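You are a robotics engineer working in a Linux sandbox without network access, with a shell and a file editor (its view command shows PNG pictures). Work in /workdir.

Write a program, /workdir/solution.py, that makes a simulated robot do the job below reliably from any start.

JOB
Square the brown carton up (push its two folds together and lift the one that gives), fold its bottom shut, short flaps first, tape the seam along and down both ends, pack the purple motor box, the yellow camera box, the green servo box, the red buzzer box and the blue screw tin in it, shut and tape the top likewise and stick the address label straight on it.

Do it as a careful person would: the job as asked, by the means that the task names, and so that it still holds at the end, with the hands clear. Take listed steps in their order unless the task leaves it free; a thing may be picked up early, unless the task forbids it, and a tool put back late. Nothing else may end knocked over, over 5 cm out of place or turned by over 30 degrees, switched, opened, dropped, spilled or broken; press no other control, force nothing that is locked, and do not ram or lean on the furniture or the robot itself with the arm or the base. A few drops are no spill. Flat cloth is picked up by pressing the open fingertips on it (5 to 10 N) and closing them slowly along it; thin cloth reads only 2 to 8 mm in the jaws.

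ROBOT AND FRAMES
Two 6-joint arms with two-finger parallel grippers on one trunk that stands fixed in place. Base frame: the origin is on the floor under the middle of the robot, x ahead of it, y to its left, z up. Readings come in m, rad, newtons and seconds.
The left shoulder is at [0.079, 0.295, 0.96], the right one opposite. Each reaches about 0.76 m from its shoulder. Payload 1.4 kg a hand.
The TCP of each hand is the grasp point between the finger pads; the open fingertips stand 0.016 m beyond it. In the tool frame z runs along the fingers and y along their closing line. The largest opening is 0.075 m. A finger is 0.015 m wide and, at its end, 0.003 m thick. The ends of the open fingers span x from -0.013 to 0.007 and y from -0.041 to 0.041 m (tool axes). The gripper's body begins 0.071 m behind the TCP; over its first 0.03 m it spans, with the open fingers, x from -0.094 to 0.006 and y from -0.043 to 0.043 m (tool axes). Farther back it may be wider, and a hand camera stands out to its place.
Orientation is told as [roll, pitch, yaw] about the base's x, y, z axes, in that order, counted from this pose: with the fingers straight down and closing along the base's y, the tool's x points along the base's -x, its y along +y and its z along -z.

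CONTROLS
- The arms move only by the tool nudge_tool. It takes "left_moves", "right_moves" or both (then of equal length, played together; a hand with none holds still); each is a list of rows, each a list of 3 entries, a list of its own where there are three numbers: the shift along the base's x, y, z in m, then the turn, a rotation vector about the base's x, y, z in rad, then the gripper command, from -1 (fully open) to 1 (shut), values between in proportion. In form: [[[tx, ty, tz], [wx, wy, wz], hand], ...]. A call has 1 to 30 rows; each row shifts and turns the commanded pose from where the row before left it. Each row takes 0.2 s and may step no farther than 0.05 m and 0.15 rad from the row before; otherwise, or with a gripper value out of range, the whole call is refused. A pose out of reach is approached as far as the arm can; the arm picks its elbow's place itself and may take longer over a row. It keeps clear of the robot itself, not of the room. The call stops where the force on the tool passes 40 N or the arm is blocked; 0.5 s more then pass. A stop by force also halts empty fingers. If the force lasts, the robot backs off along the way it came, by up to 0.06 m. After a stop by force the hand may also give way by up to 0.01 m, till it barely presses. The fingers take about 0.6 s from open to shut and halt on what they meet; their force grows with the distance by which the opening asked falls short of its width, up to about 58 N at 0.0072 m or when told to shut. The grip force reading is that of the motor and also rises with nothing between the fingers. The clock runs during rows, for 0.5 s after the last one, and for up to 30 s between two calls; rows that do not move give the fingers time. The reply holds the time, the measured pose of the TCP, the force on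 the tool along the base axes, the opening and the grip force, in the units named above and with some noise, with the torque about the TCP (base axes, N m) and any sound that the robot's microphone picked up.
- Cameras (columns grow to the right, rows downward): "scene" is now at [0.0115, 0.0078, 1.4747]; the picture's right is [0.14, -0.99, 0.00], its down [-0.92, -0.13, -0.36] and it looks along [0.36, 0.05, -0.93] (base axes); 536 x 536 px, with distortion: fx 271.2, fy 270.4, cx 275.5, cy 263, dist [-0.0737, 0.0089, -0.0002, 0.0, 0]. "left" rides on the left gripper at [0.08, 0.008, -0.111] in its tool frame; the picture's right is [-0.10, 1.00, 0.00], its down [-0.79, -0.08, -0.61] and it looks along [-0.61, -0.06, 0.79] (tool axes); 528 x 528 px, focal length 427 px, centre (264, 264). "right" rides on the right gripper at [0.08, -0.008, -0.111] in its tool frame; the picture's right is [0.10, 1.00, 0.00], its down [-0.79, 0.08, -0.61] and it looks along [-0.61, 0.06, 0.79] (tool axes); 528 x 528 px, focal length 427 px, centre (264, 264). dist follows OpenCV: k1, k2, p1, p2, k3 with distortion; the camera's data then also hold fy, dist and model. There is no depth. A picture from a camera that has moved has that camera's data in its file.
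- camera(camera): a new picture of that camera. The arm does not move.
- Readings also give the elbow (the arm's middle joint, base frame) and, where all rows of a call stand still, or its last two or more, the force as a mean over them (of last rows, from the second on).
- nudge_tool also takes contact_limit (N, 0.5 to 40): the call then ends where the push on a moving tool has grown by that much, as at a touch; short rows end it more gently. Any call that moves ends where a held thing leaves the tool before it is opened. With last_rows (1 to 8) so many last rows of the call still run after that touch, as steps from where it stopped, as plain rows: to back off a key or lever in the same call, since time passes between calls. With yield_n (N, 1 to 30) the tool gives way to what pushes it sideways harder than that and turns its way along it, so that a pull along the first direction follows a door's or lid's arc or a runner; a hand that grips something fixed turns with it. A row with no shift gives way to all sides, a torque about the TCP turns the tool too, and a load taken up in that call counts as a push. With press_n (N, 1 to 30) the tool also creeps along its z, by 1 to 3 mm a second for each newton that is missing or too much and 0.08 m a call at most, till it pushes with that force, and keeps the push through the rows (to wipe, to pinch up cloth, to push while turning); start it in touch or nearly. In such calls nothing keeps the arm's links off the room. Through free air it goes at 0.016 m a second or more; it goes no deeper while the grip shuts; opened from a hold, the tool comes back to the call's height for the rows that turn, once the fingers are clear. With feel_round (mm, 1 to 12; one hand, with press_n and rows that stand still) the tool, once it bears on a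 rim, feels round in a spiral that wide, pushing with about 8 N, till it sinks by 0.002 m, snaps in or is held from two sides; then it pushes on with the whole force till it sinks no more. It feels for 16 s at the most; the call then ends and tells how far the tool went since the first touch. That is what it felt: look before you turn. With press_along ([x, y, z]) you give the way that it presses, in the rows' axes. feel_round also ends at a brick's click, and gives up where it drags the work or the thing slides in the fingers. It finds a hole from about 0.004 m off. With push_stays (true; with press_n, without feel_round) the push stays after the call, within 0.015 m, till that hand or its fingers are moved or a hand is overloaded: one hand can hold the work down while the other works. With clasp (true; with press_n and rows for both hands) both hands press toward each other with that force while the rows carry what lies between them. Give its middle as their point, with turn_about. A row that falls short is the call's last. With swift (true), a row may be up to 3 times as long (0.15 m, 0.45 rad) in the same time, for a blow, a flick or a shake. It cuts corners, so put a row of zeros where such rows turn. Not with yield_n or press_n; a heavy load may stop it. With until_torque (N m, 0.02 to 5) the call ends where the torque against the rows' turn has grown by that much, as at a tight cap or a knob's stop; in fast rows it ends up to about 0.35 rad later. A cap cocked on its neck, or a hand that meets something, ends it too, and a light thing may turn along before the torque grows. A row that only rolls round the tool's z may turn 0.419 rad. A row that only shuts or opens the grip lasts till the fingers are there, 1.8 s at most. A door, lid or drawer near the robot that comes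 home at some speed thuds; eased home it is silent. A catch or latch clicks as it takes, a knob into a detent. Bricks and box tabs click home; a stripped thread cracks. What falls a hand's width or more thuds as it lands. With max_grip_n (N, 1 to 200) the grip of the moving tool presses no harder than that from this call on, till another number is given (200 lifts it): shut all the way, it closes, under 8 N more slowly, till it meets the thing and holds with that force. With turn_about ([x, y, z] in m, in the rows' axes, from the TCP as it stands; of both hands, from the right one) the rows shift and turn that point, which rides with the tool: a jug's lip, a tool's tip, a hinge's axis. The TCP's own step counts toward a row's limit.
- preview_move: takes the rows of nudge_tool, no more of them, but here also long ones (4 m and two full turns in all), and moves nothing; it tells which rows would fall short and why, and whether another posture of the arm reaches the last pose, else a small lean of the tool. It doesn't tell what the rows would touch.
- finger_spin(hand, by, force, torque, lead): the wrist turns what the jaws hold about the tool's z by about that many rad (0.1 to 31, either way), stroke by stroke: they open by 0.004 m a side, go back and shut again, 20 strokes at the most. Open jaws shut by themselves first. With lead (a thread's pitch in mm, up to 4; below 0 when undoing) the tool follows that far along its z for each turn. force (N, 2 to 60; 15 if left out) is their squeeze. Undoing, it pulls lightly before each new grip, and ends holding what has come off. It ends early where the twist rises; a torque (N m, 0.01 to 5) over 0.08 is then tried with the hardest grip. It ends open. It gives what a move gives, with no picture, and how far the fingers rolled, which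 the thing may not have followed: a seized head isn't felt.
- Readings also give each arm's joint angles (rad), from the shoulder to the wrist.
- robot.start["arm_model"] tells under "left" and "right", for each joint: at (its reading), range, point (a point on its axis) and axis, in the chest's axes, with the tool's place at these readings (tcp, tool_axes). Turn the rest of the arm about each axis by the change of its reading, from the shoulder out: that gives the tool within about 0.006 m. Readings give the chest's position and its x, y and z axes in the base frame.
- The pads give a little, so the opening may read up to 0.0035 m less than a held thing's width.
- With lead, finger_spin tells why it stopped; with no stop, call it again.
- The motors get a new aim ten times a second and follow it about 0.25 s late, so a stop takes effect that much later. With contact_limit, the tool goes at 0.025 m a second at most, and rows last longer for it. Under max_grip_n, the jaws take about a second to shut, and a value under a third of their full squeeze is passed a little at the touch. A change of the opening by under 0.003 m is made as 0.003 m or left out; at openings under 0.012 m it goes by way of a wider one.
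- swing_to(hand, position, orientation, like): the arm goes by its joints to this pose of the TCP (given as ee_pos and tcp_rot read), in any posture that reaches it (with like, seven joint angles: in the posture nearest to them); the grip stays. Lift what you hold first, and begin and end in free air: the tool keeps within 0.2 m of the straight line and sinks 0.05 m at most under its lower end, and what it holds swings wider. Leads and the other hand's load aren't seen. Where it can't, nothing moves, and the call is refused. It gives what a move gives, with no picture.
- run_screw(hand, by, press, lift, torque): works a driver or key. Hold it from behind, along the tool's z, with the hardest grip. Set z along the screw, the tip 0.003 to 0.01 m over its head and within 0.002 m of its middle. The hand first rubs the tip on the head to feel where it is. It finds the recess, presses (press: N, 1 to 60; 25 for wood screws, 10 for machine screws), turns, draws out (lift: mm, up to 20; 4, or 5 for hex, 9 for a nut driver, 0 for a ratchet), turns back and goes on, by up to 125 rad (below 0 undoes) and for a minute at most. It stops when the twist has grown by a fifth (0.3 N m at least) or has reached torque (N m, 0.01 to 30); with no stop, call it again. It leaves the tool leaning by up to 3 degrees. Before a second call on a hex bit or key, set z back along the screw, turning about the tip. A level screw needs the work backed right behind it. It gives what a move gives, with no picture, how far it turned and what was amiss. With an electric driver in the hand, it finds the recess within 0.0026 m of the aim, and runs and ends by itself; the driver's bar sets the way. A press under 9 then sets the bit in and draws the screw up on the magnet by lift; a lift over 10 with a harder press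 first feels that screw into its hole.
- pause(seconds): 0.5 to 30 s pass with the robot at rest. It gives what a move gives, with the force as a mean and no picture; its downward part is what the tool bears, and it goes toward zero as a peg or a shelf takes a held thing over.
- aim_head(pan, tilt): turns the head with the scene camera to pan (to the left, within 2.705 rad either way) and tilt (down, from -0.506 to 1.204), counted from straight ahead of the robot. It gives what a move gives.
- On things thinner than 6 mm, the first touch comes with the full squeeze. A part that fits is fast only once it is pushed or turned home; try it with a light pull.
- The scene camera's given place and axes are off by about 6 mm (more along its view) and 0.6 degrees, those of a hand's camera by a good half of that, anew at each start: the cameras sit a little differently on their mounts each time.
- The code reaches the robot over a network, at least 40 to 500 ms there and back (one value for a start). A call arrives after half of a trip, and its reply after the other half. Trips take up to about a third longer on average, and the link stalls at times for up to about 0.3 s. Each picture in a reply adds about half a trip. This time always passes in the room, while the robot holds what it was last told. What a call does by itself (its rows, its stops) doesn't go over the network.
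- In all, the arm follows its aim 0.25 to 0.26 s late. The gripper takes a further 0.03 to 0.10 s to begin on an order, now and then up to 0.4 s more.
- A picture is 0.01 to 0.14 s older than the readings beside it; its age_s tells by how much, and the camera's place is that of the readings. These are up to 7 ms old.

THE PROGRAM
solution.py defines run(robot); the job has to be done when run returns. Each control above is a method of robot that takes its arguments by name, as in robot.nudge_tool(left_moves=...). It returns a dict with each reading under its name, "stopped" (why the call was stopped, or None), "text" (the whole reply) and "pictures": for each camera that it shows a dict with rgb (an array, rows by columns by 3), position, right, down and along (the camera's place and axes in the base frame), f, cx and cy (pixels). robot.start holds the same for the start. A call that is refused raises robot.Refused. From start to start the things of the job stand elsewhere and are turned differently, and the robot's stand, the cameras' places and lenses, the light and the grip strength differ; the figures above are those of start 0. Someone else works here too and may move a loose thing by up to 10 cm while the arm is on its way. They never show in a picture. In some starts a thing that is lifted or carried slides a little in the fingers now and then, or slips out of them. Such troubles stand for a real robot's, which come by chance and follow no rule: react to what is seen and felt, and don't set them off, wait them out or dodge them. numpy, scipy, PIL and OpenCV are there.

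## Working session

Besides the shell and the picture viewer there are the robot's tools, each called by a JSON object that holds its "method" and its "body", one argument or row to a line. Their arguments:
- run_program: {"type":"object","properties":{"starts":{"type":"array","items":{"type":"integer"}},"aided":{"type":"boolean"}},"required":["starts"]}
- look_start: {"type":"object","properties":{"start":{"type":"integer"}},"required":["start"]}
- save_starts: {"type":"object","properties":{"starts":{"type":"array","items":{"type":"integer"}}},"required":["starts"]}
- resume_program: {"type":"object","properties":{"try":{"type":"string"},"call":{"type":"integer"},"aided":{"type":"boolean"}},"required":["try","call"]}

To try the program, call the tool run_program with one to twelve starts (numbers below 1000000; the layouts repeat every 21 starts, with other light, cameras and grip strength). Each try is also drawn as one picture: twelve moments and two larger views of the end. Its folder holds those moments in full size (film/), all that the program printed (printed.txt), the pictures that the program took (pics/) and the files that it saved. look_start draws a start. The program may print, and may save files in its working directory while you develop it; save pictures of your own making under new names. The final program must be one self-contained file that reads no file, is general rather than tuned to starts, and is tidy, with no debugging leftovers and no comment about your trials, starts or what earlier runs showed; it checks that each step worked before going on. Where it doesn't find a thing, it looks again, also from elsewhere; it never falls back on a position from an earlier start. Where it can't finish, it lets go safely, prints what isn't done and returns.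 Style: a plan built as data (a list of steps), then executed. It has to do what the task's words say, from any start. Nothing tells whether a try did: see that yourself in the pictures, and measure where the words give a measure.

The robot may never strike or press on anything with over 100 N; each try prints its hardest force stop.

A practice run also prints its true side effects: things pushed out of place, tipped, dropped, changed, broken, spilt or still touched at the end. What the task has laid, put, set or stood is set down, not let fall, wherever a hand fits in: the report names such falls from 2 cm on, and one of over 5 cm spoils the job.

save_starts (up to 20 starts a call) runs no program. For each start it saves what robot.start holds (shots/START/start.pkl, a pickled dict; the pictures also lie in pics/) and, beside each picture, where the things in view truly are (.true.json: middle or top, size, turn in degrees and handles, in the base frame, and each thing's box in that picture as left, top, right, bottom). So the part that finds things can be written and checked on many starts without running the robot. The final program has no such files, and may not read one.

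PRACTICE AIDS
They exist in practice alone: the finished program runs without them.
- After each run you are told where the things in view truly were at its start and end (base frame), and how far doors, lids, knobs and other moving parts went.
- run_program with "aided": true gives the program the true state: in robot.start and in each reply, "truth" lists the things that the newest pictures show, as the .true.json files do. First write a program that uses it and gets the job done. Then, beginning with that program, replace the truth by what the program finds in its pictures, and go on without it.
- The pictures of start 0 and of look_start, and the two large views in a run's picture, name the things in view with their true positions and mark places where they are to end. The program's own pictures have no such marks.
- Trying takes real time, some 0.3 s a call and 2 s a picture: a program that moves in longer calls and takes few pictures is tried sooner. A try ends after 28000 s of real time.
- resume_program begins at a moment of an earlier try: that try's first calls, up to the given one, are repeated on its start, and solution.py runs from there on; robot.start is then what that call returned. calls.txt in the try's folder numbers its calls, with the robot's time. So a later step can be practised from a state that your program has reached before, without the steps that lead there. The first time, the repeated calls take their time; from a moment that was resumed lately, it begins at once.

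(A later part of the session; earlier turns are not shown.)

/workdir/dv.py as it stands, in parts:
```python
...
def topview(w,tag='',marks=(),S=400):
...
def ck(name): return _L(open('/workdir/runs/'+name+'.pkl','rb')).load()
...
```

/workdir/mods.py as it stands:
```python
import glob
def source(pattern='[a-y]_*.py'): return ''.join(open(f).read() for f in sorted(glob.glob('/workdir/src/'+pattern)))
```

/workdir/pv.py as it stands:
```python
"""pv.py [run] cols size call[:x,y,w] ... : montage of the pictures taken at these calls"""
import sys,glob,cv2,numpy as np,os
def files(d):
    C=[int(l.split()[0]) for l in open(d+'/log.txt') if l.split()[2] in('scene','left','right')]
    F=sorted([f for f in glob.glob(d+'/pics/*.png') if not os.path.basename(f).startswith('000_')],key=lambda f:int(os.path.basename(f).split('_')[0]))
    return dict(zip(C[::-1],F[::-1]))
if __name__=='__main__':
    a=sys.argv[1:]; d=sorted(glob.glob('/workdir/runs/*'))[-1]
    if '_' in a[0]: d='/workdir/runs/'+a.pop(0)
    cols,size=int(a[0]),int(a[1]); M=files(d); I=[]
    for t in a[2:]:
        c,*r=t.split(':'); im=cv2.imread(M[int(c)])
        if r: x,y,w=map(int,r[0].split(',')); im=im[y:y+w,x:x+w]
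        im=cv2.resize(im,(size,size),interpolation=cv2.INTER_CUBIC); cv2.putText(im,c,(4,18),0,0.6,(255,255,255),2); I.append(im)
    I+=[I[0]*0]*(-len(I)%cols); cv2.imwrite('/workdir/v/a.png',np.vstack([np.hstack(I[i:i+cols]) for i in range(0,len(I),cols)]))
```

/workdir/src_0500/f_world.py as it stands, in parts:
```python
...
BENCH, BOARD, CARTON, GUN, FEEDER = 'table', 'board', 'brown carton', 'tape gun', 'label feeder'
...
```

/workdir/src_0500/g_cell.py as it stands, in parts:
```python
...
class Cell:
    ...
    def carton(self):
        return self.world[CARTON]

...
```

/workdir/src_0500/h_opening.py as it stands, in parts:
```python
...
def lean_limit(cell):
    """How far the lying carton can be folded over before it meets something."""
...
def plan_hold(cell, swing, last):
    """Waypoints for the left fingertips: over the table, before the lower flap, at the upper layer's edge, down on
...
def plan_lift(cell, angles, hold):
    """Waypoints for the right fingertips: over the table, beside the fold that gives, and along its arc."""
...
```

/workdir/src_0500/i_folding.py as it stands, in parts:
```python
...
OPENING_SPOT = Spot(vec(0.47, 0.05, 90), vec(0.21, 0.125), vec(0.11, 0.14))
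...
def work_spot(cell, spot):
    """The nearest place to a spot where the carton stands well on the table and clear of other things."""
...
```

```bash
cd /workdir; cat runs/095_start33/printed.txt | cut -c1-170 | head -40; cat > t48.py <<'E'
from dv import *
cell,n,T=ck('095_start33/fail')
print(cell.carton.place,cell.carton.skew,lean_limit(cell), work_spot(cell, OPENING_SPOT), cell.world[BENCH].place, cell.stuck)
for sw in (0,20,40):
    h=plan_hold(cell,sw,133); print(sw,h.score,h.blockers)
    if h.way:
        a=np.linspace(11,133,10); l=plan_lift(cell,a,h); print(' lift',l.score,l.blockers)
cv2.imwrite('v/a.png',topview(cell.world,S=800))
E
python t48.py; grep -n "_SPOT" src/i_folding.py | head -5; sed -n 1,30p src/i_folding.py
```

```text
[0] c44 114s cpu17 find the things and ca: mine 0.522,0.077,74 sk2 fl[0 0 0 0] | true [0.525, 0.079] 74 BW178 RW2
   see 45 mine 0.522,0.077,75 sk2 fl[0 0 0 0] | true [0.525, 0.079] 74 
   T 45 no room because of the green servo box ['square_up:1695', 'plan_opening:1546']
   see 61 mine 0.522,0.077,75 sk2 fl[0 0 0 0] | true [0.525, 0.079] 74 
   see 105 mine 0.526,0.088,76 sk39 fl[0 0 0 0] | true [0.529, 0.091] 76 LW39
   T 105 no room because of the blue screw tin ['square_up:1700', 'push_carton:1681', 'need_room:1259']
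   T 108 the blue screw tin is not where it was ['set_aside:2138', 'pick:2052', 'confirm:1374']
square the carton up: the blue screw tin is not where it was
   see 127 mine 0.516,0.103,80 sk26 fl[0 0 0 0] | true [0.519, 0.105] 80 LW26
   see 151 mine 0.517,0.102,80 sk41 fl[0 0 0 0] | true [0.519, 0.104] 80 LW41
   T 151 no room because of the purple motor box ['square_up:1700', 'push_carton:1683']
   see 167 mine 0.517,0.102,80 sk41 fl[0 0 0 0] | true [0.519, 0.104] 80 LW41
   see 180 mine 0.501,0.057,96 sk36 fl[0 0 0 0] | true [0.504, 0.059] 96 LW36 LB1
   T 180 no room because of the yellow camera box and the green servo box ['square_up:1700', 'push_carton:1681', 'need_room:1259']
   see 212 mine 0.501,0.057,96 sk36 fl[0 0 0 0] | true [0.504, 0.059] 96 RW36 LW36 LB1
   see 226 mine 0.509,0.000,89 sk36 fl[0 0 0 0] | true [0.511, 0.002] 89 BT2 BW144 RW36
   see 236 mine 0.509,-0.010,90 sk36 fl[0 0 0 0] | true [0.511, -0.007] 90 BT2 BW144 RW36
   T 236 the carton cannot be pushed to a better place ['square_up:1700', 'push_carton:1668']
square the carton up: the carton cannot be pushed to a better place
   see 236 mine 0.509,-0.010,90 sk36 fl[0 0 0 0] | true [0.511, -0.007] 90 BT2 BW144 RW36
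   T 236 the carton cannot be pushed to a better place ['square_up:1700', 'push_carton:1668']
square the carton up: the carton cannot be pushed to a better place
   see 236 mine 0.509,-0.010,90 sk36 fl[0 0 0 0] | true [0.511, -0.007] 90 BT2 BW144 RW36
   T 236 the carton cannot be pushed to a better place ['square_up:1700', 'push_carton:1668']
square the carton up: the carton cannot be pushed to a better place
   see 236 mine 0.509,-0.010,90 sk36 fl[0 0 0 0] | true [0.511, -0.007] 90 BT2 BW144 RW36
   T 236 the carton cannot be pushed to a better place ['square_up:1700', 'push_carton:1668']
square the carton up: the carton cannot be pushed to a better place
[1] c236 461s cpu32 square the carton up: mine 0.509,-0.010,90 sk36 fl[0 0 0 0] | true [0.511, -0.007] 90 BT2 BW144 RW36
FAILED the carton cannot be pushed to a better place
[ 0.5086 -0.0098 89.9077] 36.39220999373873 133 [ 0.47 -0.01 90.  ] [ 0.6151 -0.012   0.0537] set()
0 0.19 []
 lift -inf []
20 0.09499999999999997 []
 lift -inf []
40 -inf []
9:OPENING_SPOT = Spot(vec(0.47, 0.05, 90), vec(0.21, 0.125), vec(0.11, 0.14))
10:SHORT_FLAP_SPOT = Spot(vec(0.45, 0.03, 90), vec(0.135, 0.1))
11:TAPING_SPOT = Spot(vec(0.45, 0.0, 158), vec(0.15, 0.11))
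12:PACKING_SPOT = Spot(vec(0.44, 0.03, 90), vec(0.17, 0.1))
125:        if abs(wrap(cell.carton.place[2] - SHORT_FLAP_SPOT.place[2], 180)) > 14:

# ---------------------------------------------------------------------------------------------------------------------
# Moving the standing carton, folding its flaps and turning it over
# ---------------------------------------------------------------------------------------------------------------------

# Where the carton is best reached for a job, as (x, y, yaw), half the length and width that it needs there, and the
# part of that which has to be on the table.
Spot = namedtuple('Spot', 'place half foot', defaults=[HALF[:2]])
OPENING_SPOT = Spot(vec(0.47, 0.05, 90), vec(0.21, 0.125), vec(0.11, 0.14))
SHORT_FLAP_SPOT = Spot(vec(0.45, 0.03, 90), vec(0.135, 0.1))
TAPING_SPOT = Spot(vec(0.45, 0.0, 158), vec(0.15, 0.11))
PACKING_SPOT = Spot(vec(0.44, 0.03, 90), vec(0.17, 0.1))


def work_spot(cell, spot):
    """The nearest place to a spot where the carton stands well on the table and clear of other things."""
    shifts = grid(np.arange(-0.05, 0.1, 0.01), np.arange(-0.08, 0.09, 0.01), [0]).T
    middles, R = level(spot.place, TABLE + 0.04) + shifts, yawed(spot.place[2])
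    area = middles[:, None] + grid(*(np.linspace(-h, h, 9) for h in spot.half), [0]).T @ R.T
    corners = middles[:, None] + grid(*((-h, h) for h in spot.foot), [0]).T @ R.T
    cost = norm(shifts) + 5 * np.maximum(-0.004 - cell.world[BENCH].room(corners).min(1), 0)
    for name, thing in cell.world.things.items():
        if name not in (BENCH, CARTON):
            overlap = np.maximum(0.01 - box_gaps(area - 0.02 * Z * (name in SIZES), 0, thing.boxes()).min(1), 0)
            cost += overlap * (1.5 if name in SIZES else 10)
    return level(middles[cost.argmin()], spot.place[2])


def drag(cell, goal):
    """Pinches an upright flap and slides the carton to a place, or half way there."""
```

View /workdir/v/a.png

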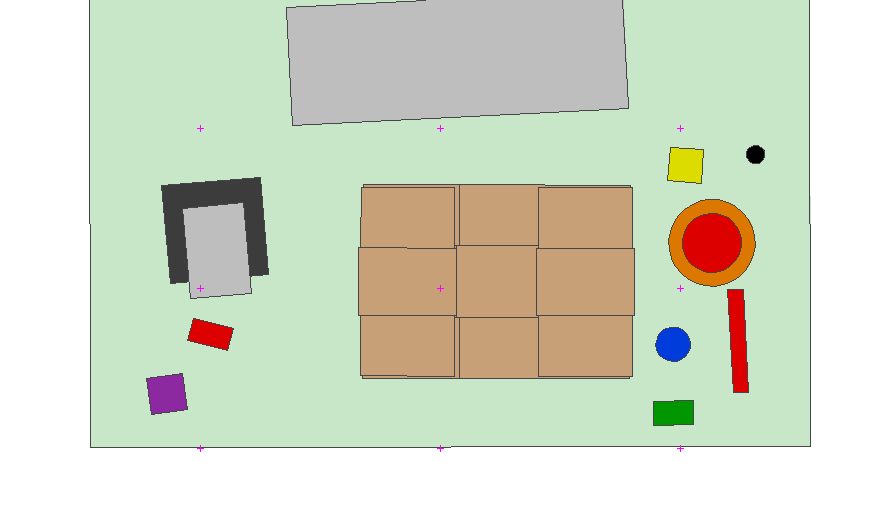

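```bash
cd /workdir; sed -n 105,127p runs/095_start33/log.txt | cut -c1-130; grep -A30 "^\[19\]" runs/095_start40/printed.txt | cut -c1-150 | grep -v snap | head -24; sed -n '608,634p;770,800p' runs/095_start40/log.txt | cut -c1-130; cat dry.py
```

```text
105 0 scene square_up:1691/look:1343   
106 236 16 pick:2051/travel:1272 rF[-8 -1  1] o55.7 646.4,-184.2,66.4  
107 0 right pick:2052/confirm:1367   
108 0 scene pick:2052/confirm:1367   
109 239 4 let_go_safely:2693 rF[ 1  1 -2] o55.7 651.7,-182.1,103.6  
110 242 15 park:1294/travel:1272 rF[ 3 -2  2] o55.7 344.6,-422.7,295.0  
111 0 scene look:1343   
112 247 16 pick:2051/travel:1272 rF[-8 -1  1] o55.7 648.8,-185.8,68.1  
113 0 right pick:2052/confirm:1367   
114 0 scene pick:2052/confirm:1367   
115 249 3 pick:2053/follow:541 rF[0 0 3] o55.7 647.9,-186.6,40.1  
116 251 3 pick:2053/follow:541 rF[ 0 -1  3] o55.7 647.9,-183.6,8.9  
117 252 1 pick:2053/follow:541 rF[-8 -1  2] o55.7 648.3,-184.1,7.4  
118 254 4 set_aside:2138/pick:2055 rF[3 1 2] o43.0 649.3,-184.5,7.0  
119 255 4 set_aside:2138/pick:2064 rF[ 0  0 -3] o43.0 650.4,-185.5,63.4  
120 259 14 set_down:2084/travel:1272 rF[ 3  0 -1] o43.0 435.8,-285.3,63.4  
121 260 1 set_aside:2139/set_down:2087 rF[ 0  0 -1] o43.0 436.1,-284.9,63.5  
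122 262 3 set_aside:2139/set_down:2087 rF[0 0 2] o43.0 439.5,-285.8,30.4  
123 263 2 set_aside:2139/set_down:2087 rF[ 1 -1  2] o43.0 439.1,-284.7,10.8  
124 264 4 set_aside:2139/set_down:2089 rF[0 0 2] o55.0 442.7,-283.3,11.4  
125 266 3 set_aside:2139/set_down:2091 rF[ 0  0 -2] o55.0 449.7,-284.3,67.8  
126 268 10 park:1294/travel:1272 rF[ 0  1 -3] o55.0 343.0,-420.7,294.8  
127 0 scene square_up:1691/look:1343   
[19] c610 1194s cpu2 fold the top's long fl: mine 0.452,0.006,157 sk89 fl[43 80 44 83] | true 0.450,0.001,0.788,-23 up1.00 FT46 BT46 RT87
   see 610 mine 0.452,0.006,157 sk89 fl[43 79 45 84] | true 0.450,0.001,0.788,-23 up1.00 FT46 BT46 RT87
   T 613 the tape gun is not where it was ['tape_seam:2543', 'take_gun:2303', 'confirm:1374']
tape the top: the tape gun is not where it was
   see 616 mine 0.452,0.006,157 sk89 fl[43 79 45 85] | true 0.450,0.001,0.788,-23 up1.00 FT46 BT46 RT87
   T 619 the tape gun is not where it was ['tape_seam:2543', 'take_gun:2303', 'confirm:1374']
tape the top: the tape gun is not where it was
   see 622 mine 0.452,0.006,157 sk89 fl[43 79 46 85] | true 0.450,0.001,0.788,-23 up1.00 FT46 BT46 RT87
   T 625 the tape gun is not where it was ['tape_seam:2543', 'take_gun:2303', 'confirm:1374']
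tape the top: the tape gun is not where it was
   see 628 mine 0.452,0.006,157 sk89 fl[44 78 45 85] | true 0.450,0.001,0.788,-23 up1.00 FT46 BT46 RT87
   T 631 the tape gun is not where it was ['tape_seam:2543', 'take_gun:2303', 'confirm:1374']
tape the top: the tape gun is not where it was
   see 634 mine 0.452,0.006,157 sk89 fl[44 77 45 85] | true 0.450,0.001,0.788,-23 up1.00 FT46 BT46 RT87
   see 717 mine 0.444,0.012,157 sk89 fl[84 76 86 80] | true 0.442,0.008,0.788,-23 up1.00 RT90 BT90 RW90
[20] c717 1402s cpu16 tape the top: mine 0.444,0.012,157 sk89 fl[90 90 90 90] | true 0.442,0.008,0.788,-23 up1.00 RT90 BT90 RW90
[21] c774 1508s cpu3 stick the label on: mine 0.444,0.012,157 sk89 fl[90 90 90 90] | true 0.441,0.009,0.787,-23 up1.00 RT90 BT90 BW90 RW90
[22] c796 1542s cpu2 put the tape gun back: mine 0.538,-0.053,148 sk89 fl[90 90 90 90] | true [0.494, -0.122] 327 FT90
[23] c796 1542s cpu0 take the hands clear: mine 0.538,-0.053,148 sk89 fl[90 90 90 90] | true [0.494, -0.122] 327 FT90
608 1190 9 fold_long_flaps:1925/sweep_flap_pair:1910 lF[ 1  0 -2] o0.0 478.8,78.6,169.7 rF[5 2 0] o0.0 427.9,-64.0,175.9  
609 1194 13 park:1292/travel_both:1283 lF[3 2 2] o0.0 339.8,418.7,293.2 rF[ 1  0 -3] o0.0 340.9,-416.4,294.3  
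610 0 scene g:2818/see_carton:1409   
611 1201 21 take_gun:2302/travel:1272 rF[ 0 -1  2] o50.6 445.4,-349.3,78.0  
612 0 right take_gun:2303/confirm:1367   
613 0 scene take_gun:2303/confirm:1367   
614 1205 4 let_go_safely:2693 rF[ 1 -1 -3] o50.6 447.0,-349.5,114.6  
615 1210 21 park:1294/travel:1272 rF[ 2  0 -1] o50.6 342.0,-416.0,294.5  
616 0 scene lay_gun_crosswise:2364/look:1343   
617 1216 21 take_gun:2302/travel:1272 rF[-1  0  2] o50.6 445.1,-350.4,79.6  
618 0 right take_gun:2303/confirm:1367   
619 0 scene take_gun:2303/confirm:1367   
620 1221 4 let_go_safely:2693 rF[ 0 -1 -3] o50.6 447.8,-350.2,115.0  
621 1226 21 park:1294/travel:1272 rF[2 0 0] o50.6 342.3,-416.8,295.2  
622 0 scene lay_gun_crosswise:2364/look:1343   
623 1232 21 take_gun:2302/travel:1272 rF[0 0 2] o50.6 445.3,-350.2,79.9  
624 0 right take_gun:2303/confirm:1367   
625 0 scene take_gun:2303/confirm:1367   
626 1237 4 let_go_safely:2693 rF[ 0  0 -3] o50.6 446.8,-350.4,116.1  
627 1242 21 park:1294/travel:1272 rF[ 0  0 -3] o50.6 342.4,-416.6,294.4  
628 0 scene lay_gun_crosswise:2364/look:1343   
629 1248 21 take_gun:2302/travel:1272 rF[-1  0  2] o50.6 445.3,-350.0,79.9  
630 0 right take_gun:2303/confirm:1367   
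631 0 scene take_gun:2303/confirm:1367   
632 1252 4 let_go_safely:2693 rF[ 0  0 -2] o50.6 447.8,-349.9,115.7  
633 1257 21 park:1294/travel:1272 rF[2 0 0] o50.6 341.8,-416.2,295.8  
634 0 scene lay_gun_crosswise:2364/look:1343   
770 1501 3 stick_label:2654/rub_label:2639 lF[ 4 -2 -2] o0.0 451.2,75.8,102.1  
771 1502 3 rub_label:2638/dab:2598 lF[-2  1  0] o0.0 430.7,29.0,100.7  
772 1505 8 dab:2600/press:545 lF[-10   3   4] o69.3 421.2,36.8,90.4  
773 1507 3 stick_label:2654/rub_label:2639 lF[ 5 -3  0] o0.0 431.3,28.4,101.9  
774 1508 1 stick_label:2654/rub_label:2640 lF[ 1 -1 -2] o0.0 436.4,25.9,131.4  
775 1512 15 park:1294/travel:1272 lF[3 1 2] o0.0 337.4,419.0,291.7  
776 0 scene put_gun_back:2375/look:1343   
777 1517 12 take_gun:2302/travel:1272 rF[-1  1  2] o49.5 451.8,-343.8,82.3  
778 0 right take_gun:2303/confirm:1367   
779 0 scene take_gun:2303/confirm:1367   
780 1519 2 take_gun:2304/follow:541 rF[1 0 2] o49.5 448.9,-344.7,47.2  
781 1520 2 take_gun:2304/follow:541 rF[-1  0  2] o49.5 452.0,-346.7,12.0  
782 1521 1 take_gun:2304/follow:541 rF[-4  1  1] o49.5 454.0,-346.8,10.7  
783 1523 4 put_gun_back:2380/take_gun:2305 rF[0 0 3] o21.8 454.2,-347.1,10.7  
784 1525 7 put_gun_back:2380/take_gun:2312 rF[ 0 -1 -7] o21.8 450.6,-348.2,105.0  
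785 0 right take_gun:2313/measure_grip:2269   
786 0 scene take_gun:2313/measure_grip:2269   
787 1530 13 lay_gun:2320/travel:1272 rF[ 4 -1 -6] o21.8 386.1,-411.9,96.5  
788 0 right lay_gun:2323/measure_grip:2269   
789 0 scene lay_gun:2323/measure_grip:2269   
790 1533 6 put_gun_back:2381/lay_gun:2326 rF[ 0 -1 -1] o21.8 383.6,-412.6,48.5  
791 1535 4 put_gun_back:2381/lay_gun:2326 rF[ 0  0 -1] o21.8 388.8,-413.8,25.1  
792 1536 3 put_gun_back:2381/lay_gun:2326 rF[1 0 0] o21.8 389.7,-415.1,10.8  
793 1538 4 put_gun_back:2381/lay_gun:2328 rF[ 0  0 -1] o49.7 399.0,-415.3,12.8  
794 1540 4 put_gun_back:2381/lay_gun:2330 rF[ 0 -1 -4] o49.7 395.0,-412.7,89.9  
795 1542 8 park:1294/travel:1272 rF[-1  0 -2] o49.7 341.4,-419.9,294.5  
796 0 scene put_gun_back:2375/look:1343   
"""kinematic dry run of the PLAN on the modelled layouts"""
from dv import *
import sys,traceback
V=False
class Dry:
    def __init__(s):
        s.start=pickle.load(open('/workdir/shots/0/start.pkl','rb')); s.r=dict(s.start); s.A={h:Arm(h) for h in SIDE}; s.t=0
        s.P={h:(np.array(s.r[h+'_ee_pos']),Rotation.from_euler('xyz',s.r[h+'_tcp_rot']).as_matrix()@DOWN) for h in SIDE}; s.low=9
    def rep(s,**k):
        for h,(p,R) in s.P.items(): s.r[h+'_ee_pos']=p; s.r[h+'_tcp_rot']=Rotation.from_matrix(R@DOWN).as_euler('xyz'); s.r[h+'_joint angles']=np.insert(s.A[h].joints(p,R),2,0)
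        return {**s.r,'stopped':None,'heard':'rip',**k}
    def nudge_tool(s,left_moves=None,right_moves=None,contact_limit=None,**k):
        if contact_limit: return s.rep(stopped='touch')
        s.t+=0.2*len(left_moves or right_moves)+0.7
        for h,M in(('left',left_moves),('right',right_moves)):
            for d,w,gr in M or []:
                assert norm(d)<=0.05 and norm(w)<=0.15,('row',d,w); p,R=s.P[h]; s.P[h]=p+d,spin(w)@R; m=s.A[h].reach(s.P[h])
                if m<-0.02 : s.low=min(s.low,m)
                if m<-5: raise Trouble('DRY out of reach '+h)
                s.r[h+'_opening']=(1-gr)/2*OPEN if gr<1 else s.shut(h)
        return s.rep()
    def shut(s,h):
        p=s.P[h][0]; c=s.cell
        if h in c.held: return c.held[h].width
        for n in [n for n in c.world.things if n in SIZES]:
            if norm(c.world[n].pose()[0]-p)<0.025: return c.world[n].size[0]
        if h=='right' and(c.grip or GUN in c.world.things and norm(c.world[GUN].pose()[0]-p)<0.08): return HANDLE
        return 0.003
    def pause(s,seconds): s.t+=seconds; return s.rep()
    def aim_head(s,**k): return s.rep()
Cell.pictures=lambda s,*c:[None]
def _look(s,*n):
    s.park()
    if s.outcomes: s.world.things[CARTON]=s.outcomes[0]; s.outcomes=[]
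    if NOISE:
        for k,t in s.world.things.items():
            if k not in(BENCH,BOARD): t.place=t.place+RNG.normal(0,1,3)*(0.0007,0.0007,0.4)
Cell.look=_look; NOISE=int(os.environ.get('NOISE',0)); RNG=np.random.default_rng(NOISE)
_ex=Cell.expect
def ex(s,n,**k):
    if NOISE and 'place' in k: k['place']=k['place']+RNG.normal(0,1,3)*(0.005,0.005,2)
    _ex(s,n,**k)
Cell.expect=ex
Cell.confirm=lambda s,n,w,*c:w
Cell.measure_carton=lambda s,*a,**k:1
Cell.see_flap_pair=lambda s:(s.park(),s.carton.flaps[1,s.flap_pair()])[1]
import dv
dv.measure_grip=lambda *a:None; dv.layers_gape=lambda *a:True
Roller.felt=lambda s,n:0
TAPED=[0]
Carton.tape_shares=lambda s,p:[TAPED[0]]*2
def _after(name,v):
    f=getattr(dv,name)
    def g(*a): f(*a); TAPED[0]=v
    setattr(dv,name,g)
_after('run_tape',1); _after('swing_over',0)
World.refine=lambda s,n,t,p,k=1:(t,Fit(0,1,1))
_rg=Roller.go
def rg(s,*a,**k): m=s.middle; a=list(a); a[4:5]=[min(x,0.01) for x in a[4:5]]; _rg(s,*a,**k); s.middle=m
Roller.go=rg
_in=[False]
def _inc(c,n,p): return n not in c.world.things
dv.in_carton=_inc
_sa=dv.set_aside
def sa(c,n,k=None): p=c.world[n].place; r=_sa(c,n,k); LOG.append(f"{'aside' if r else 'STUCK'} {n.split()[0]} {norm((c.world[n].place-p)[:2]):.2f}"); return r
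dv.set_aside=sa
_pc=dv.push_carton
def pc(c): _pc(c); LOG.append('push %.2f,%.2f,%.0f'%tuple(c.carton.place)); PICS.append(topview(c.world,'push'))
dv.push_carton=pc; PICS=[]
_sf=dv.slide_flat_carton
def sf(c): _sf(c); LOG.append('slide %.2f,%.2f,%.0f'%tuple(c.carton.place)); PICS.append(topview(c.world,'slide'))
dv.slide_flat_carton=sf
_ch=Cell.choose
def ch(s,hand,poses,width,cost=0.0,skip=(),extra=(),other=None,room=0.012):
    global WHY
    r=_ch(s,hand,poses,width,cost,skip,extra,other,room)
    if not r.way:
        arm=s.rig.arms[hand]; p,R=poses[0],np.broadcast_to(poses[1],poses[0].shape+(3,)); q=arm.joints(p,R); M=arm.margin(q); m=M.min(1); ok=m>0.03; i=m.argmax()
        WHY=f'{hand} m{m.max():.2f}@{M[i].argmin()}/{M.shape[1]} q{q[i,M[i].argmin()].round(2)} n{ok.sum()}/{len(ok)}'
        if ok.any():
            names=['plate','trunk']+[n for n,t in s.world.things.items() if n not in tuple(skip)+tuple(SIZES) for b in t.boxes()]+['neigh']+['extra']*len(extra)+['arm']
            G=arm.gaps(q[ok],hand_balls(s.rig.width[hand] if width is None else width),s.world.boxes(*skip,*SIZES)+list(extra),other); i=G.min((1,2)).argmax(); w,k=np.unravel_index(G[i].argmin(),G[i].shape); WHY+=f' gap {G[i].min():.3f} {names[k]}@{w}'
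    return r
Cell.choose=ch
_bo=dv.best_of
def bo(*C):
    b=max(C,key=lambda c:c.score); f=sys._getframe(1).f_code.co_name
    if not b.way: raise Trouble('no pose in '+f+' '+WHY)
    b=_bo(*C); m=Arm(b.hand).reach((np.array([w[0] for w in b.way]),np.array([w[1] for w in b.way]))).min()
    if m<0.1 or V: LOG.append(f'{f}:{b.hand[0]} m{m:.2f}'+(f' s{b.score:.2f}' if V else ''))
    return b
dv.best_of=bo
class Stop(Exception): pass
def _raise(c): raise Stop()
def dry(s,first=1,last=99):
    global LOG
    TAPED[0]=0; r=Dry(); c=Cell(r); r.cell=c; c.world=layout(s); c.padding=0; ims=[]; out=[]; t0=time.time()
    for i,st in enumerate(PLAN):
        if i<first or i>last: continue
        LOG=[]; r.low=9; _in[0]=False; why=None
        try: why=carry_out(c,st)
        except Stop as e:
            why='@'+'/'.join(f.name+':'+str(f.lineno) for f in traceback.extract_tb(e.__context__.__traceback__)[1:5])
        if LOG or why or r.low<0: out.append(f"[{i}] "+', '.join(LOG)+(f' LOW {r.low:.2f}' if r.low<0 else '')+(' FAIL '+why if why else ''))
        if i in(1,5,8,11,22) or why: ims.append(topview(c.world,f'{s}:{i}'))
        if why: break
    print(s,f'{r.t:.0f}s/{time.time()-t0:.0f}s',' '.join(out),flush=True); return ims,c
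if __name__=='__main__':
    dv.print=lambda *a:LOG.append('<'+str(a[0]).split(': ',1)[-1]+'>'); dv.let_go_safely=_raise; A=[int(a) for a in sys.argv[1:]] or range(21); V=len(A)==1; ims=[]
    for s in A: I=dry(s,1,int(os.environ.get('LAST',99)))[0]; ims+=PICS*V+I if V else I[-1:]
    sheet(ims,4)
```

```bash
cd /workdir; cat src/k_taping.py
```

```text
# ---------------------------------------------------------------------------------------------------------------------
# The tape gun
# ---------------------------------------------------------------------------------------------------------------------

# The gun is moved about with the hand's camera towards its handle's end, but taping needs the camera towards the
# nose. The wrist can only take it that way once it has been laid down crosswise.
Grip = namedtuple('Grip', 'spot axes')                  # the TCP and the tool's axes in the gun's frame
GUN_WEIGHT, GUN_MIDDLE = 5.0, vec(0.02, 0, 0)
GUN_DROOP = vec(0.02, 0.0067, 0.0148, 0.461, 0.491, 0.762), vec(0.002, 0.008, 0.047)
GRIP_GIVE = 1 / 33                                      # rad per N m that the gun turns in the jaws
HANDLE = 0.0217


def gun_grip(camera_side, pitch=20):
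    return Grip(vec(-0.06, -0.017, -0.003), tool(leaning(X, pitch), camera_side * X))


def hand_on_gun(p, R, grip):
    return p + apply(R, grip.spot), R @ grip.axes


def hold_gun(cell, grip):
    cell.grip = grip
    cell.load['right'] = np.c_[(GUN_BALLS[:, :3] - grip.spot) @ grip.axes, GUN_BALLS[:, 3]]
    cell.rig.arms['right'].payload = GUN_WEIGHT, (GUN_MIDDLE - grip.spot) @ grip.axes
    cell.rig.renew_aim('right')


def drop_gun(cell, gun):
    cell.grip, cell.load['right'], cell.world.things[GUN] = None, NO_LOAD, gun
    cell.rig.arms['right'].payload = 0.0, np.zeros(3)
    cell.rig.renew_aim('right')


def held_gun(cell):
    """The pose of the gun in the hand."""
    (p, R), grip = cell.rig.pose('right'), cell.grip
    return at(p, R @ grip.axes.T, grip.spot)


def check_gun(cell):
    if cell.rig.opening('right') < HANDLE / 2:
        p, R = held_gun(cell)
        drop_gun(cell, Gun(level(p, bearing(R[:, 0]))))
        cell.lost.add(GUN)
        raise Trouble('the tape gun slipped out of the fingers')


def measure_grip(cell, *cameras):
    """Finds how the gun sits in the jaws."""
    check_gun(cell)
    (p, R), grip, screens = cell.rig.pose('right'), cell.grip, cell.world.screens()
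    pictures = [cell.rig.picture(camera) for camera in cameras]

    def changed(values):
        return Grip(grip.spot + values[:3], spin(values[3:]) @ grip.axes)

    def stage(values):
        return gun_solids(*at(p, R @ changed(values).axes.T, changed(values).spot)) + screens, pictures

    result = fit(stage, np.zeros(6), vec(0.006, 0.002, 0.006, 0.03, 0.09, 0.02), (1, 0.5, 0.2), (3, 2, 1.2))
    require(result.match > 0.7 * GOOD_MATCH, 'the tape gun is not to be made out in the hand')
    hold_gun(cell, changed(result.values))


def gun_command(cell, pose, force=np.zeros(3)):
    """The command under which the hand with the gun rests at a pose while the roller is pushed with a force."""
    arm, grip = cell.rig.arms['right'], cell.grip
    q = arm.joints(*pose)
    require(np.isfinite(q).all(), 'a pose is out of reach')
    droop = GUN_DROOP[0] * arm.torques(q, GUN_DROOP[1] @ grip.axes, -Z)
    return arm.pose(q - droop - JOINT_GIVE * arm.torques(q, (ROLLER - grip.spot) @ grip.axes, force))


def gun_ways(gun, grip, heights):
    p, R = hand_on_gun(*gun.pose(), grip)
    return p + times(heights, Z), np.broadcast_to(R, (len(heights), 3, 3))


def take_gun(cell, grips, rest=None):
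    """Takes the gun by its handle, with the best of some grips. It is to be laid down at rest, or where it was."""
    cell.look(GUN)
    rig, gun, servo = cell.rig, cell.world[GUN], Servo(cell.rig)
    poses = [np.array(part) for part in zip(*(gun_ways(gun, grip, vec(0.07, 0.035, 0)) for grip in grips))]
    choice = best_of(cell.choose('right', poses, 0.05, 0.02 * np.arange(len(grips)), (GUN, BENCH)))
    cell.travel('right', choice.way[0], 0.05)
    way = cell.confirm(GUN, choice.way, 'right', 'scene')
    servo.follow('right', [way[1], way[2], way[2]], 0.02)
    if abs(rig.jaws('right', 0, max_grip_n=200) - HANDLE) > 0.005:
        rig.jaws('right', 0.05)
        rig.move({'right': way[0]})
        raise Trouble('the fingers missed the tape gun')
    gun = cell.world.things.pop(GUN)
    cell.gun_home, cell.gun_rest = cell.gun_home or gun, rest or gun
    hold_gun(cell, grips[choice.index])
    rig.move({'right': shifted(way[2], 0.1 * Z)}, 0.02, hold=1)
    measure_grip(cell, 'right', 'scene')


def lay_gun(cell):
    rig, servo, gun = cell.rig, Servo(cell.rig), cell.gun_rest
    way = [gun_command(cell, pose) for pose in zip(*gun_ways(gun, cell.grip, vec(0.09, 0.03, 0.003)))]
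    try:
        cell.travel('right', way[0])
    finally:
        check_gun(cell)
    measure_grip(cell, 'right', 'scene')
    way = list(zip(*gun_ways(gun, cell.grip, vec(0.04, 0.015, 0.001))))
    for pose in way:
        rig.move({'right': gun_command(cell, shifted(pose, servo.lead['right']))}, 0.012, hold=1)
        servo.lead['right'] -= 0.8 * (rig.pose('right')[0] - pose[0])
    rig.jaws('right', 0.05)
    drop_gun(cell, gun)
    rig.go({'right': shifted(way[-1], 0.08 * Z)}, step=0.025)


def crosswise_place(cell, home):
    """A place near its home where the gun can lie crosswise, in reach of both grips and out of the work's way."""
    world, arm = cell.world, cell.rig.arms['right']
    x, y, yaw = grid(np.arange(0.36, 0.62, 0.02), np.arange(-0.42, -0.24, 0.015), range(55, 111, 6))
    R = yawed(yaw)
    p = np.stack([x, y, 0 * x + TABLE + Gun.height], -1) - R @ ROLL
    margin = np.min([arm.reach(shifted(hand_on_gun(p, R, gun_grip(side)), z * Z)) for side in (1, -1) for z in (0, 0.1)], 0)
    support = np.minimum(world[BENCH].room(p + R @ ROLL) - 0.06, world[BENCH].room(p + R @ ROLLER) - 0.01)
    centres = p[:, None] + GUN_BALLS[:, :3] @ np.swapaxes(R, 1, 2)
    middle = level(work_spot(cell, TAPING_SPOT), p[0, 2])
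    cost = (3 * np.maximum(0.25 - margin, 0) + 9 * (margin < 0.06) + 9 * (support < 0)
            + 8 * np.maximum(0.2 - norm(centres - middle).min(1), 0) + 0.2 * norm(p - home.pose()[0]))
    for side in (1, -1):
        hands = arm.joints(*hand_on_gun(p, R, gun_grip(side))), cell.hand('right', 0.05)
        cost += 9 * ~(arm.gaps(*hands, world.boxes(BENCH, GUN, CARTON, *cell.items())).min(1) > 0.012)
    for name in set(world.things) - {BENCH, GUN, CARTON}:
        gap = box_gaps(centres, GUN_BALLS[:, 3], world[name].boxes()).min(1)
        cost += (gap < 0.008) * (0.5 if name in cell.items() else 9) + 4 * np.clip(0.04 - gap, 0, 0.04)
    require(cost.min() < 9, 'there is no place to lay the tape gun crosswise')
    return Gun(level(p[cost.argmin()], yaw[cost.argmin()]))


def carrying_grips():
    return [gun_grip(-1, pitch) for pitch in (20, 30, 10)]


def taping_grips():
    return [gun_grip(1, pitch) for pitch in (20, 15)]


def lay_gun_crosswise(cell):
    cell.look(GUN)
    if abs(wrap(cell.world[GUN].place[2] - 80)) > 35:
        cell.gun_rest = crosswise_place(cell, cell.gun_home or cell.world[GUN])
        cell.need_room(cell.gun_rest.balls(0.015))
        take_gun(cell, carrying_grips(), cell.gun_rest)
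        lay_gun(cell)


def put_gun_back(cell):
    home = cell.gun_home
    for attempt in range(4):
        cell.look(GUN)
        error = cell.world[GUN].place - home.place
        if norm(error[:2]) < 0.025 and abs(wrap(error[2])) < 12:
            return
        require(attempt < 3, 'the tape gun does not get back to its place')
        take_gun(cell, carrying_grips(), home)
        lay_gun(cell)


class Roller:
    """Guides the gun's roller in the middle plane of the carton and follows the faces that it feels. A point of its
    path is (s, z, tilt): along the seam towards the robot and up from the carton's middle, and the handle's slope."""

    def __init__(self, cell):
        self.cell, self.lead = cell, np.zeros(3)
        self.middle, self.along = cell.carton.pose()[0], cell.carton.side(-X)[2]

    def axes(self, tilt):
        nose, back = -cos(tilt) * self.along - sin(tilt) * Z, cos(tilt) * Z - sin(tilt) * self.along
        return np.array([nose, back, np.cross(nose, back)]).T

    def pose(self, s, z, tilt, shift=0.0):
        point, R = self.middle + s * self.along + z * Z + shift, self.axes(tilt)
        return hand_on_gun(point - R @ ROLLER, R, self.cell.grip)

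    def give(self, tilt, force):
        """How far the roller yields to a force as the gun turns in the jaws."""
        R = self.axes(tilt)
        lever = R @ (ROLLER - self.cell.grip.spot)
        return np.cross(R[:, 2], lever) * (R[:, 2] @ np.cross(lever, force)) * GRIP_GIVE

    def felt(self, normal):
        """The force on the roller, from how far the joints trail their command."""
        rig, grip, arm = self.cell.rig, self.cell.grip, self.cell.rig.arms['right']
        q, trust = rig.joints('right'), 1 / vec(2, 4, 4, 10, 10, 10)
        trail = q - arm.joints(*rig.aim['right']) - GUN_DROOP[0] * arm.torques(q, GUN_DROOP[1] @ grip.axes, -Z)
        per_newton = JOINT_GIVE * arm.torques(q, (ROLLER - grip.spot) @ grip.axes, normal) * trust
        return per_newton @ (trail * trust) / (per_newton @ per_newton)

    def go(self, s, z, tilt, face=0, force=0.0, left=None):
        """Moves to a point, pressing on a face: -90 is the far wall, 0 the top and 90 the near wall."""
        cell, normal = self.cell, self.along * sin(face) + Z * cos(face)
        pose = self.pose(s, z, tilt, self.lead - self.give(tilt, normal * force))
        try:
            cell.rig.go({'right': gun_command(cell, pose, normal * force), **({'left': left} if left else {})},
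                    step=0.008, turn=0.05)
        finally:
            check_gun(cell)
        p, R = held_gun(cell)
        miss = p + R @ ROLLER - (self.middle + s * self.along + z * Z)
        miss += self.give(tilt, normal * self.felt(normal)) if force else 0
        depth = normal * (normal @ miss) * (force > 0)
        self.lead = np.clip(self.lead - 0.6 * (miss - depth), -0.015, 0.015)
        if force >= 3:
            self.middle = self.middle + 0.7 * depth
            require(norm(miss) < 0.018, 'the roller has lost the carton')

    def round_edge(self, s, faces, tilt):
        for face in faces:
            self.go(s + 0.0135 * sin(face), 0.047 + 0.0135 * cos(face), tilt)

    def sweep(self, points, padding=0.0):
        """The balls of the right arm and the gun at some points of the path."""
        arm = self.cell.rig.arms['right']
        q = np.array([arm.joints(*self.pose(*point)) for point in points])
        require(arm.margin(q).min() > 0, 'the tape gun cannot reach the whole seam')
        return joined(arm.balls(q, np.vstack([hand_balls(HANDLE) + vec(0, 0, 0, padding), self.cell.load['right']])))


LEG = 0.006                                             # the roller's height on the walls at the ends of the tape
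FAR_WALL = [(-0.147, 0.015, 78), (-0.124, LEG, 78), (-0.103, 0.06, 76)]
NEAR_WALL = [(0.1, 0.058, 42), (0.124, 0.047, 40), (0.124, LEG, 38), (0.13, LEG, 62), (0.165, LEG, 62)]


def plan_flap_hold(cell, roller):
    """Waypoints for the left jaws to press both long flaps down, astride the seam."""
    s, pitch = options((0.03, 0.045, 0.06), (30, 20, 40))
    heights, widths = vec(0.115, 0.1, 0.085, 0.07, 0.058, 0.05, 0.047), vec(55, 55, 55, 47.5, 41.5, 37.5, 36) / 1000
    poses = at(roller.middle + times(s, roller.along) + times(heights, Z),
               tool(leaning(-roller.along, pitch), roller.along), vec(0.003, 0, 0.016))
    choice = best_of(cell.choose('left', poses, 0.055, 3 * s + 0.005 * np.abs(pitch - 30), (CARTON,),
                                 other=roller.sweep(FAR_WALL)))
    return [pose + (width,) for pose, width in zip(choice.way, widths)]


def plan_top_hold(cell, roller):
    """Waypoints for the left fingertips to press on the top, clear of the gun at the near wall."""
    arm, left = cell.rig.arms['left'], np.cross(roller.along, Z)
    s, pitch, swing, roll = options((-0.05, -0.03), range(10, 51, 10), range(-100, 1, 20), range(0, 360, 30))
    R = tool(leaning(yawed(swing) @ -roller.along, pitch), yawed(roll) @ roller.along)
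    poses = at(roller.middle + times(s, roller.along) + 0.035 * left + times(HALF[2] + vec(0.03, 0.008, 0), Z), R, 0.018 * Z)
    points, axes, p, _ = arm.chain(arm.joints(poses[0][:, -1], R[:, 0]))
    twist = np.nan_to_num(norm((np.cross(p[:, None] - points, Z) * axes).sum(-1)[:, 3:]))
    top = Box(roller.middle, yawed(bearing(roller.along)), HALF - 0.014 * Z)
    return best_of(cell.choose('left', poses, 0, 1.5 * twist, (CARTON,), [top], roller.sweep(NEAR_WALL, 0.035))).way


def run_tape(cell):
    """Rolls the tape up the far wall, along the seam and down the near wall, and cuts it there."""
    rig, roller, left_arm = cell.rig, Roller(cell), cell.rig.arms['left']
    along, press = roller.along, 4.5
    hold, pressed = plan_flap_hold(cell, roller), 0.018 * Z
    cell.travel('right', gun_command(cell, roller.pose(*FAR_WALL[0])))
    roller.go(-0.142, LEG, 78)
    measure_grip(cell, 'right', 'scene')
    cell.travel('left', hold[0])
    servo = Servo(rig)
    for pose in hold[:-1]:
        servo.go({'left': pose})
    down = shifted(hold[-1], level(servo.lead['left']))
    rig.go({'left': left_arm.pressing(down, 16 * Z, pressed)}, step=0.005, turn=0.03, hold=2)
    cell.expect_flap_pair(90)
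    cell.measure_carton(cell.pictures('scene', 'left', 'right'), 0.5)
    roller.middle = cell.carton.pose()[0]

    for force in press, press + 1.5:
        rig.sounds.clear()
        roller.go(-0.135, LEG, 78)
        roller.go(-0.128, LEG, 78)
        roller.go(-0.124, LEG, 78, -90, 1)
        roller.go(-0.124, LEG, 78, -90, force, left_arm.pressing(down, 16 * Z + (force - 1) * along, pressed))
        for z in (0.016, 0.026, 0.036, 0.04):
            roller.go(-0.124, z, 78, -90, force)
        roller.go(-0.126, 0.04, 78, left=left_arm.pressing(down, 10 * Z, pressed))
        if any('rip' in sound for sound in rig.sounds):
            break
    else:
        raise Trouble('the tape does not stick to the far wall')
    roller.round_edge(-HALF[0], (-90, -45, 0), 77)
    roller.go(-0.103, 0.059, 76)
    for s, force in ((-0.103, 2), (-0.103, press), (-0.095, press)):
        roller.go(s, 0.057, 76, 0, force)

    rig.go({'left': down}, step=0.008)
    aside = 0.025 * Z + 0.11 * np.cross(along, Z) + 0.04 * along
    rig.go({'left': [shifted(down, 0.02 * Z), shifted(down[:2], aside) + (0,)]}, step=0.02)
    for s in (-0.07, -0.04, -0.01, 0.02, 0.05, 0.08, 0.092):
        roller.go(s, 0.057, np.interp(s, (-0.1, 0.1), (74, 43)), 0, press)

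    over, close, down = plan_top_hold(cell, roller)
    cell.travel('left', over, 0)
    servo = Servo(rig)
    servo.go({'left': close})
    down = shifted(down, level(servo.lead['left']))
    rig.go({'left': down}, step=0.01)
    rig.go({'left': left_arm.pressing(down, 18 * Z, pressed)}, step=0.005, turn=0.03, hold=2)
    roller.go(0.103, 0.057, 41, 0, press)
    roller.go(0.103, 0.06, 41)
    roller.round_edge(HALF[0], (0, 45, 90), 38)
    roller.go(0.127, 0.037, 38)
    roller.go(0.124, 0.037, 38, 90, 1.5)
    roller.go(0.124, 0.037, 38, 90, press, left_arm.pressing(down, 18 * Z - 3 * along, pressed))
    for z in (0.026, 0.016, LEG):
        roller.go(0.124, z, 38, 90, press)
    for s, tilt in ((0.124, 46), (0.125, 54), (0.13, 62)):
        roller.go(s, LEG, tilt, 90, 2.9)
    rig.go({'right': shifted(rig.aim['right'], 0.04 * along), 'left': left_arm.pressing(down, 10 * Z, pressed)}, step=0.01)
    rig.go({'left': [down, over]}, step=0.01)


def tape_seam(cell):
    for attempt in range(3):
        lay_gun_crosswise(cell)
        cell.look(CARTON)
        if min(cell.carton.tape_shares(cell.see_carton(0.5, 0, 6))) > 0.7:
            cell.carton.flaps[1] = 90
            return
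        require(attempt < 2, 'the tape does not cover the seam and its ends')
        take_gun(cell, taping_grips())
        run_tape(cell)
        cell.park('left')
        lay_gun(cell)
```

```bash
cd /workdir; python pv.py 095_start40 3 480 612 613:200,200,300 776:200,200,300 779:200,200,300 786:200,200,300 796:200,200,300; grep -n "pic\|scene" runs/095_start40/log.txt | sed -n '/^7[0-9][0-9]:/p' | cut -c1-90
```

```text
710:710 0 scene lay_gun:2323/measure_grip:2269   
717:717 0 scene lay_gun_crosswise:2364/look:1343   
720:720 0 scene lay_label:2610/confirm:1367   
754:754 0 scene stick_label:2650/look:1343   
776:776 0 scene put_gun_back:2375/look:1343   
779:779 0 scene take_gun:2303/confirm:1367   
786:786 0 scene take_gun:2313/measure_grip:2269   
789:789 0 scene lay_gun:2323/measure_grip:2269   
796:796 0 scene put_gun_back:2375/look:1343   
```

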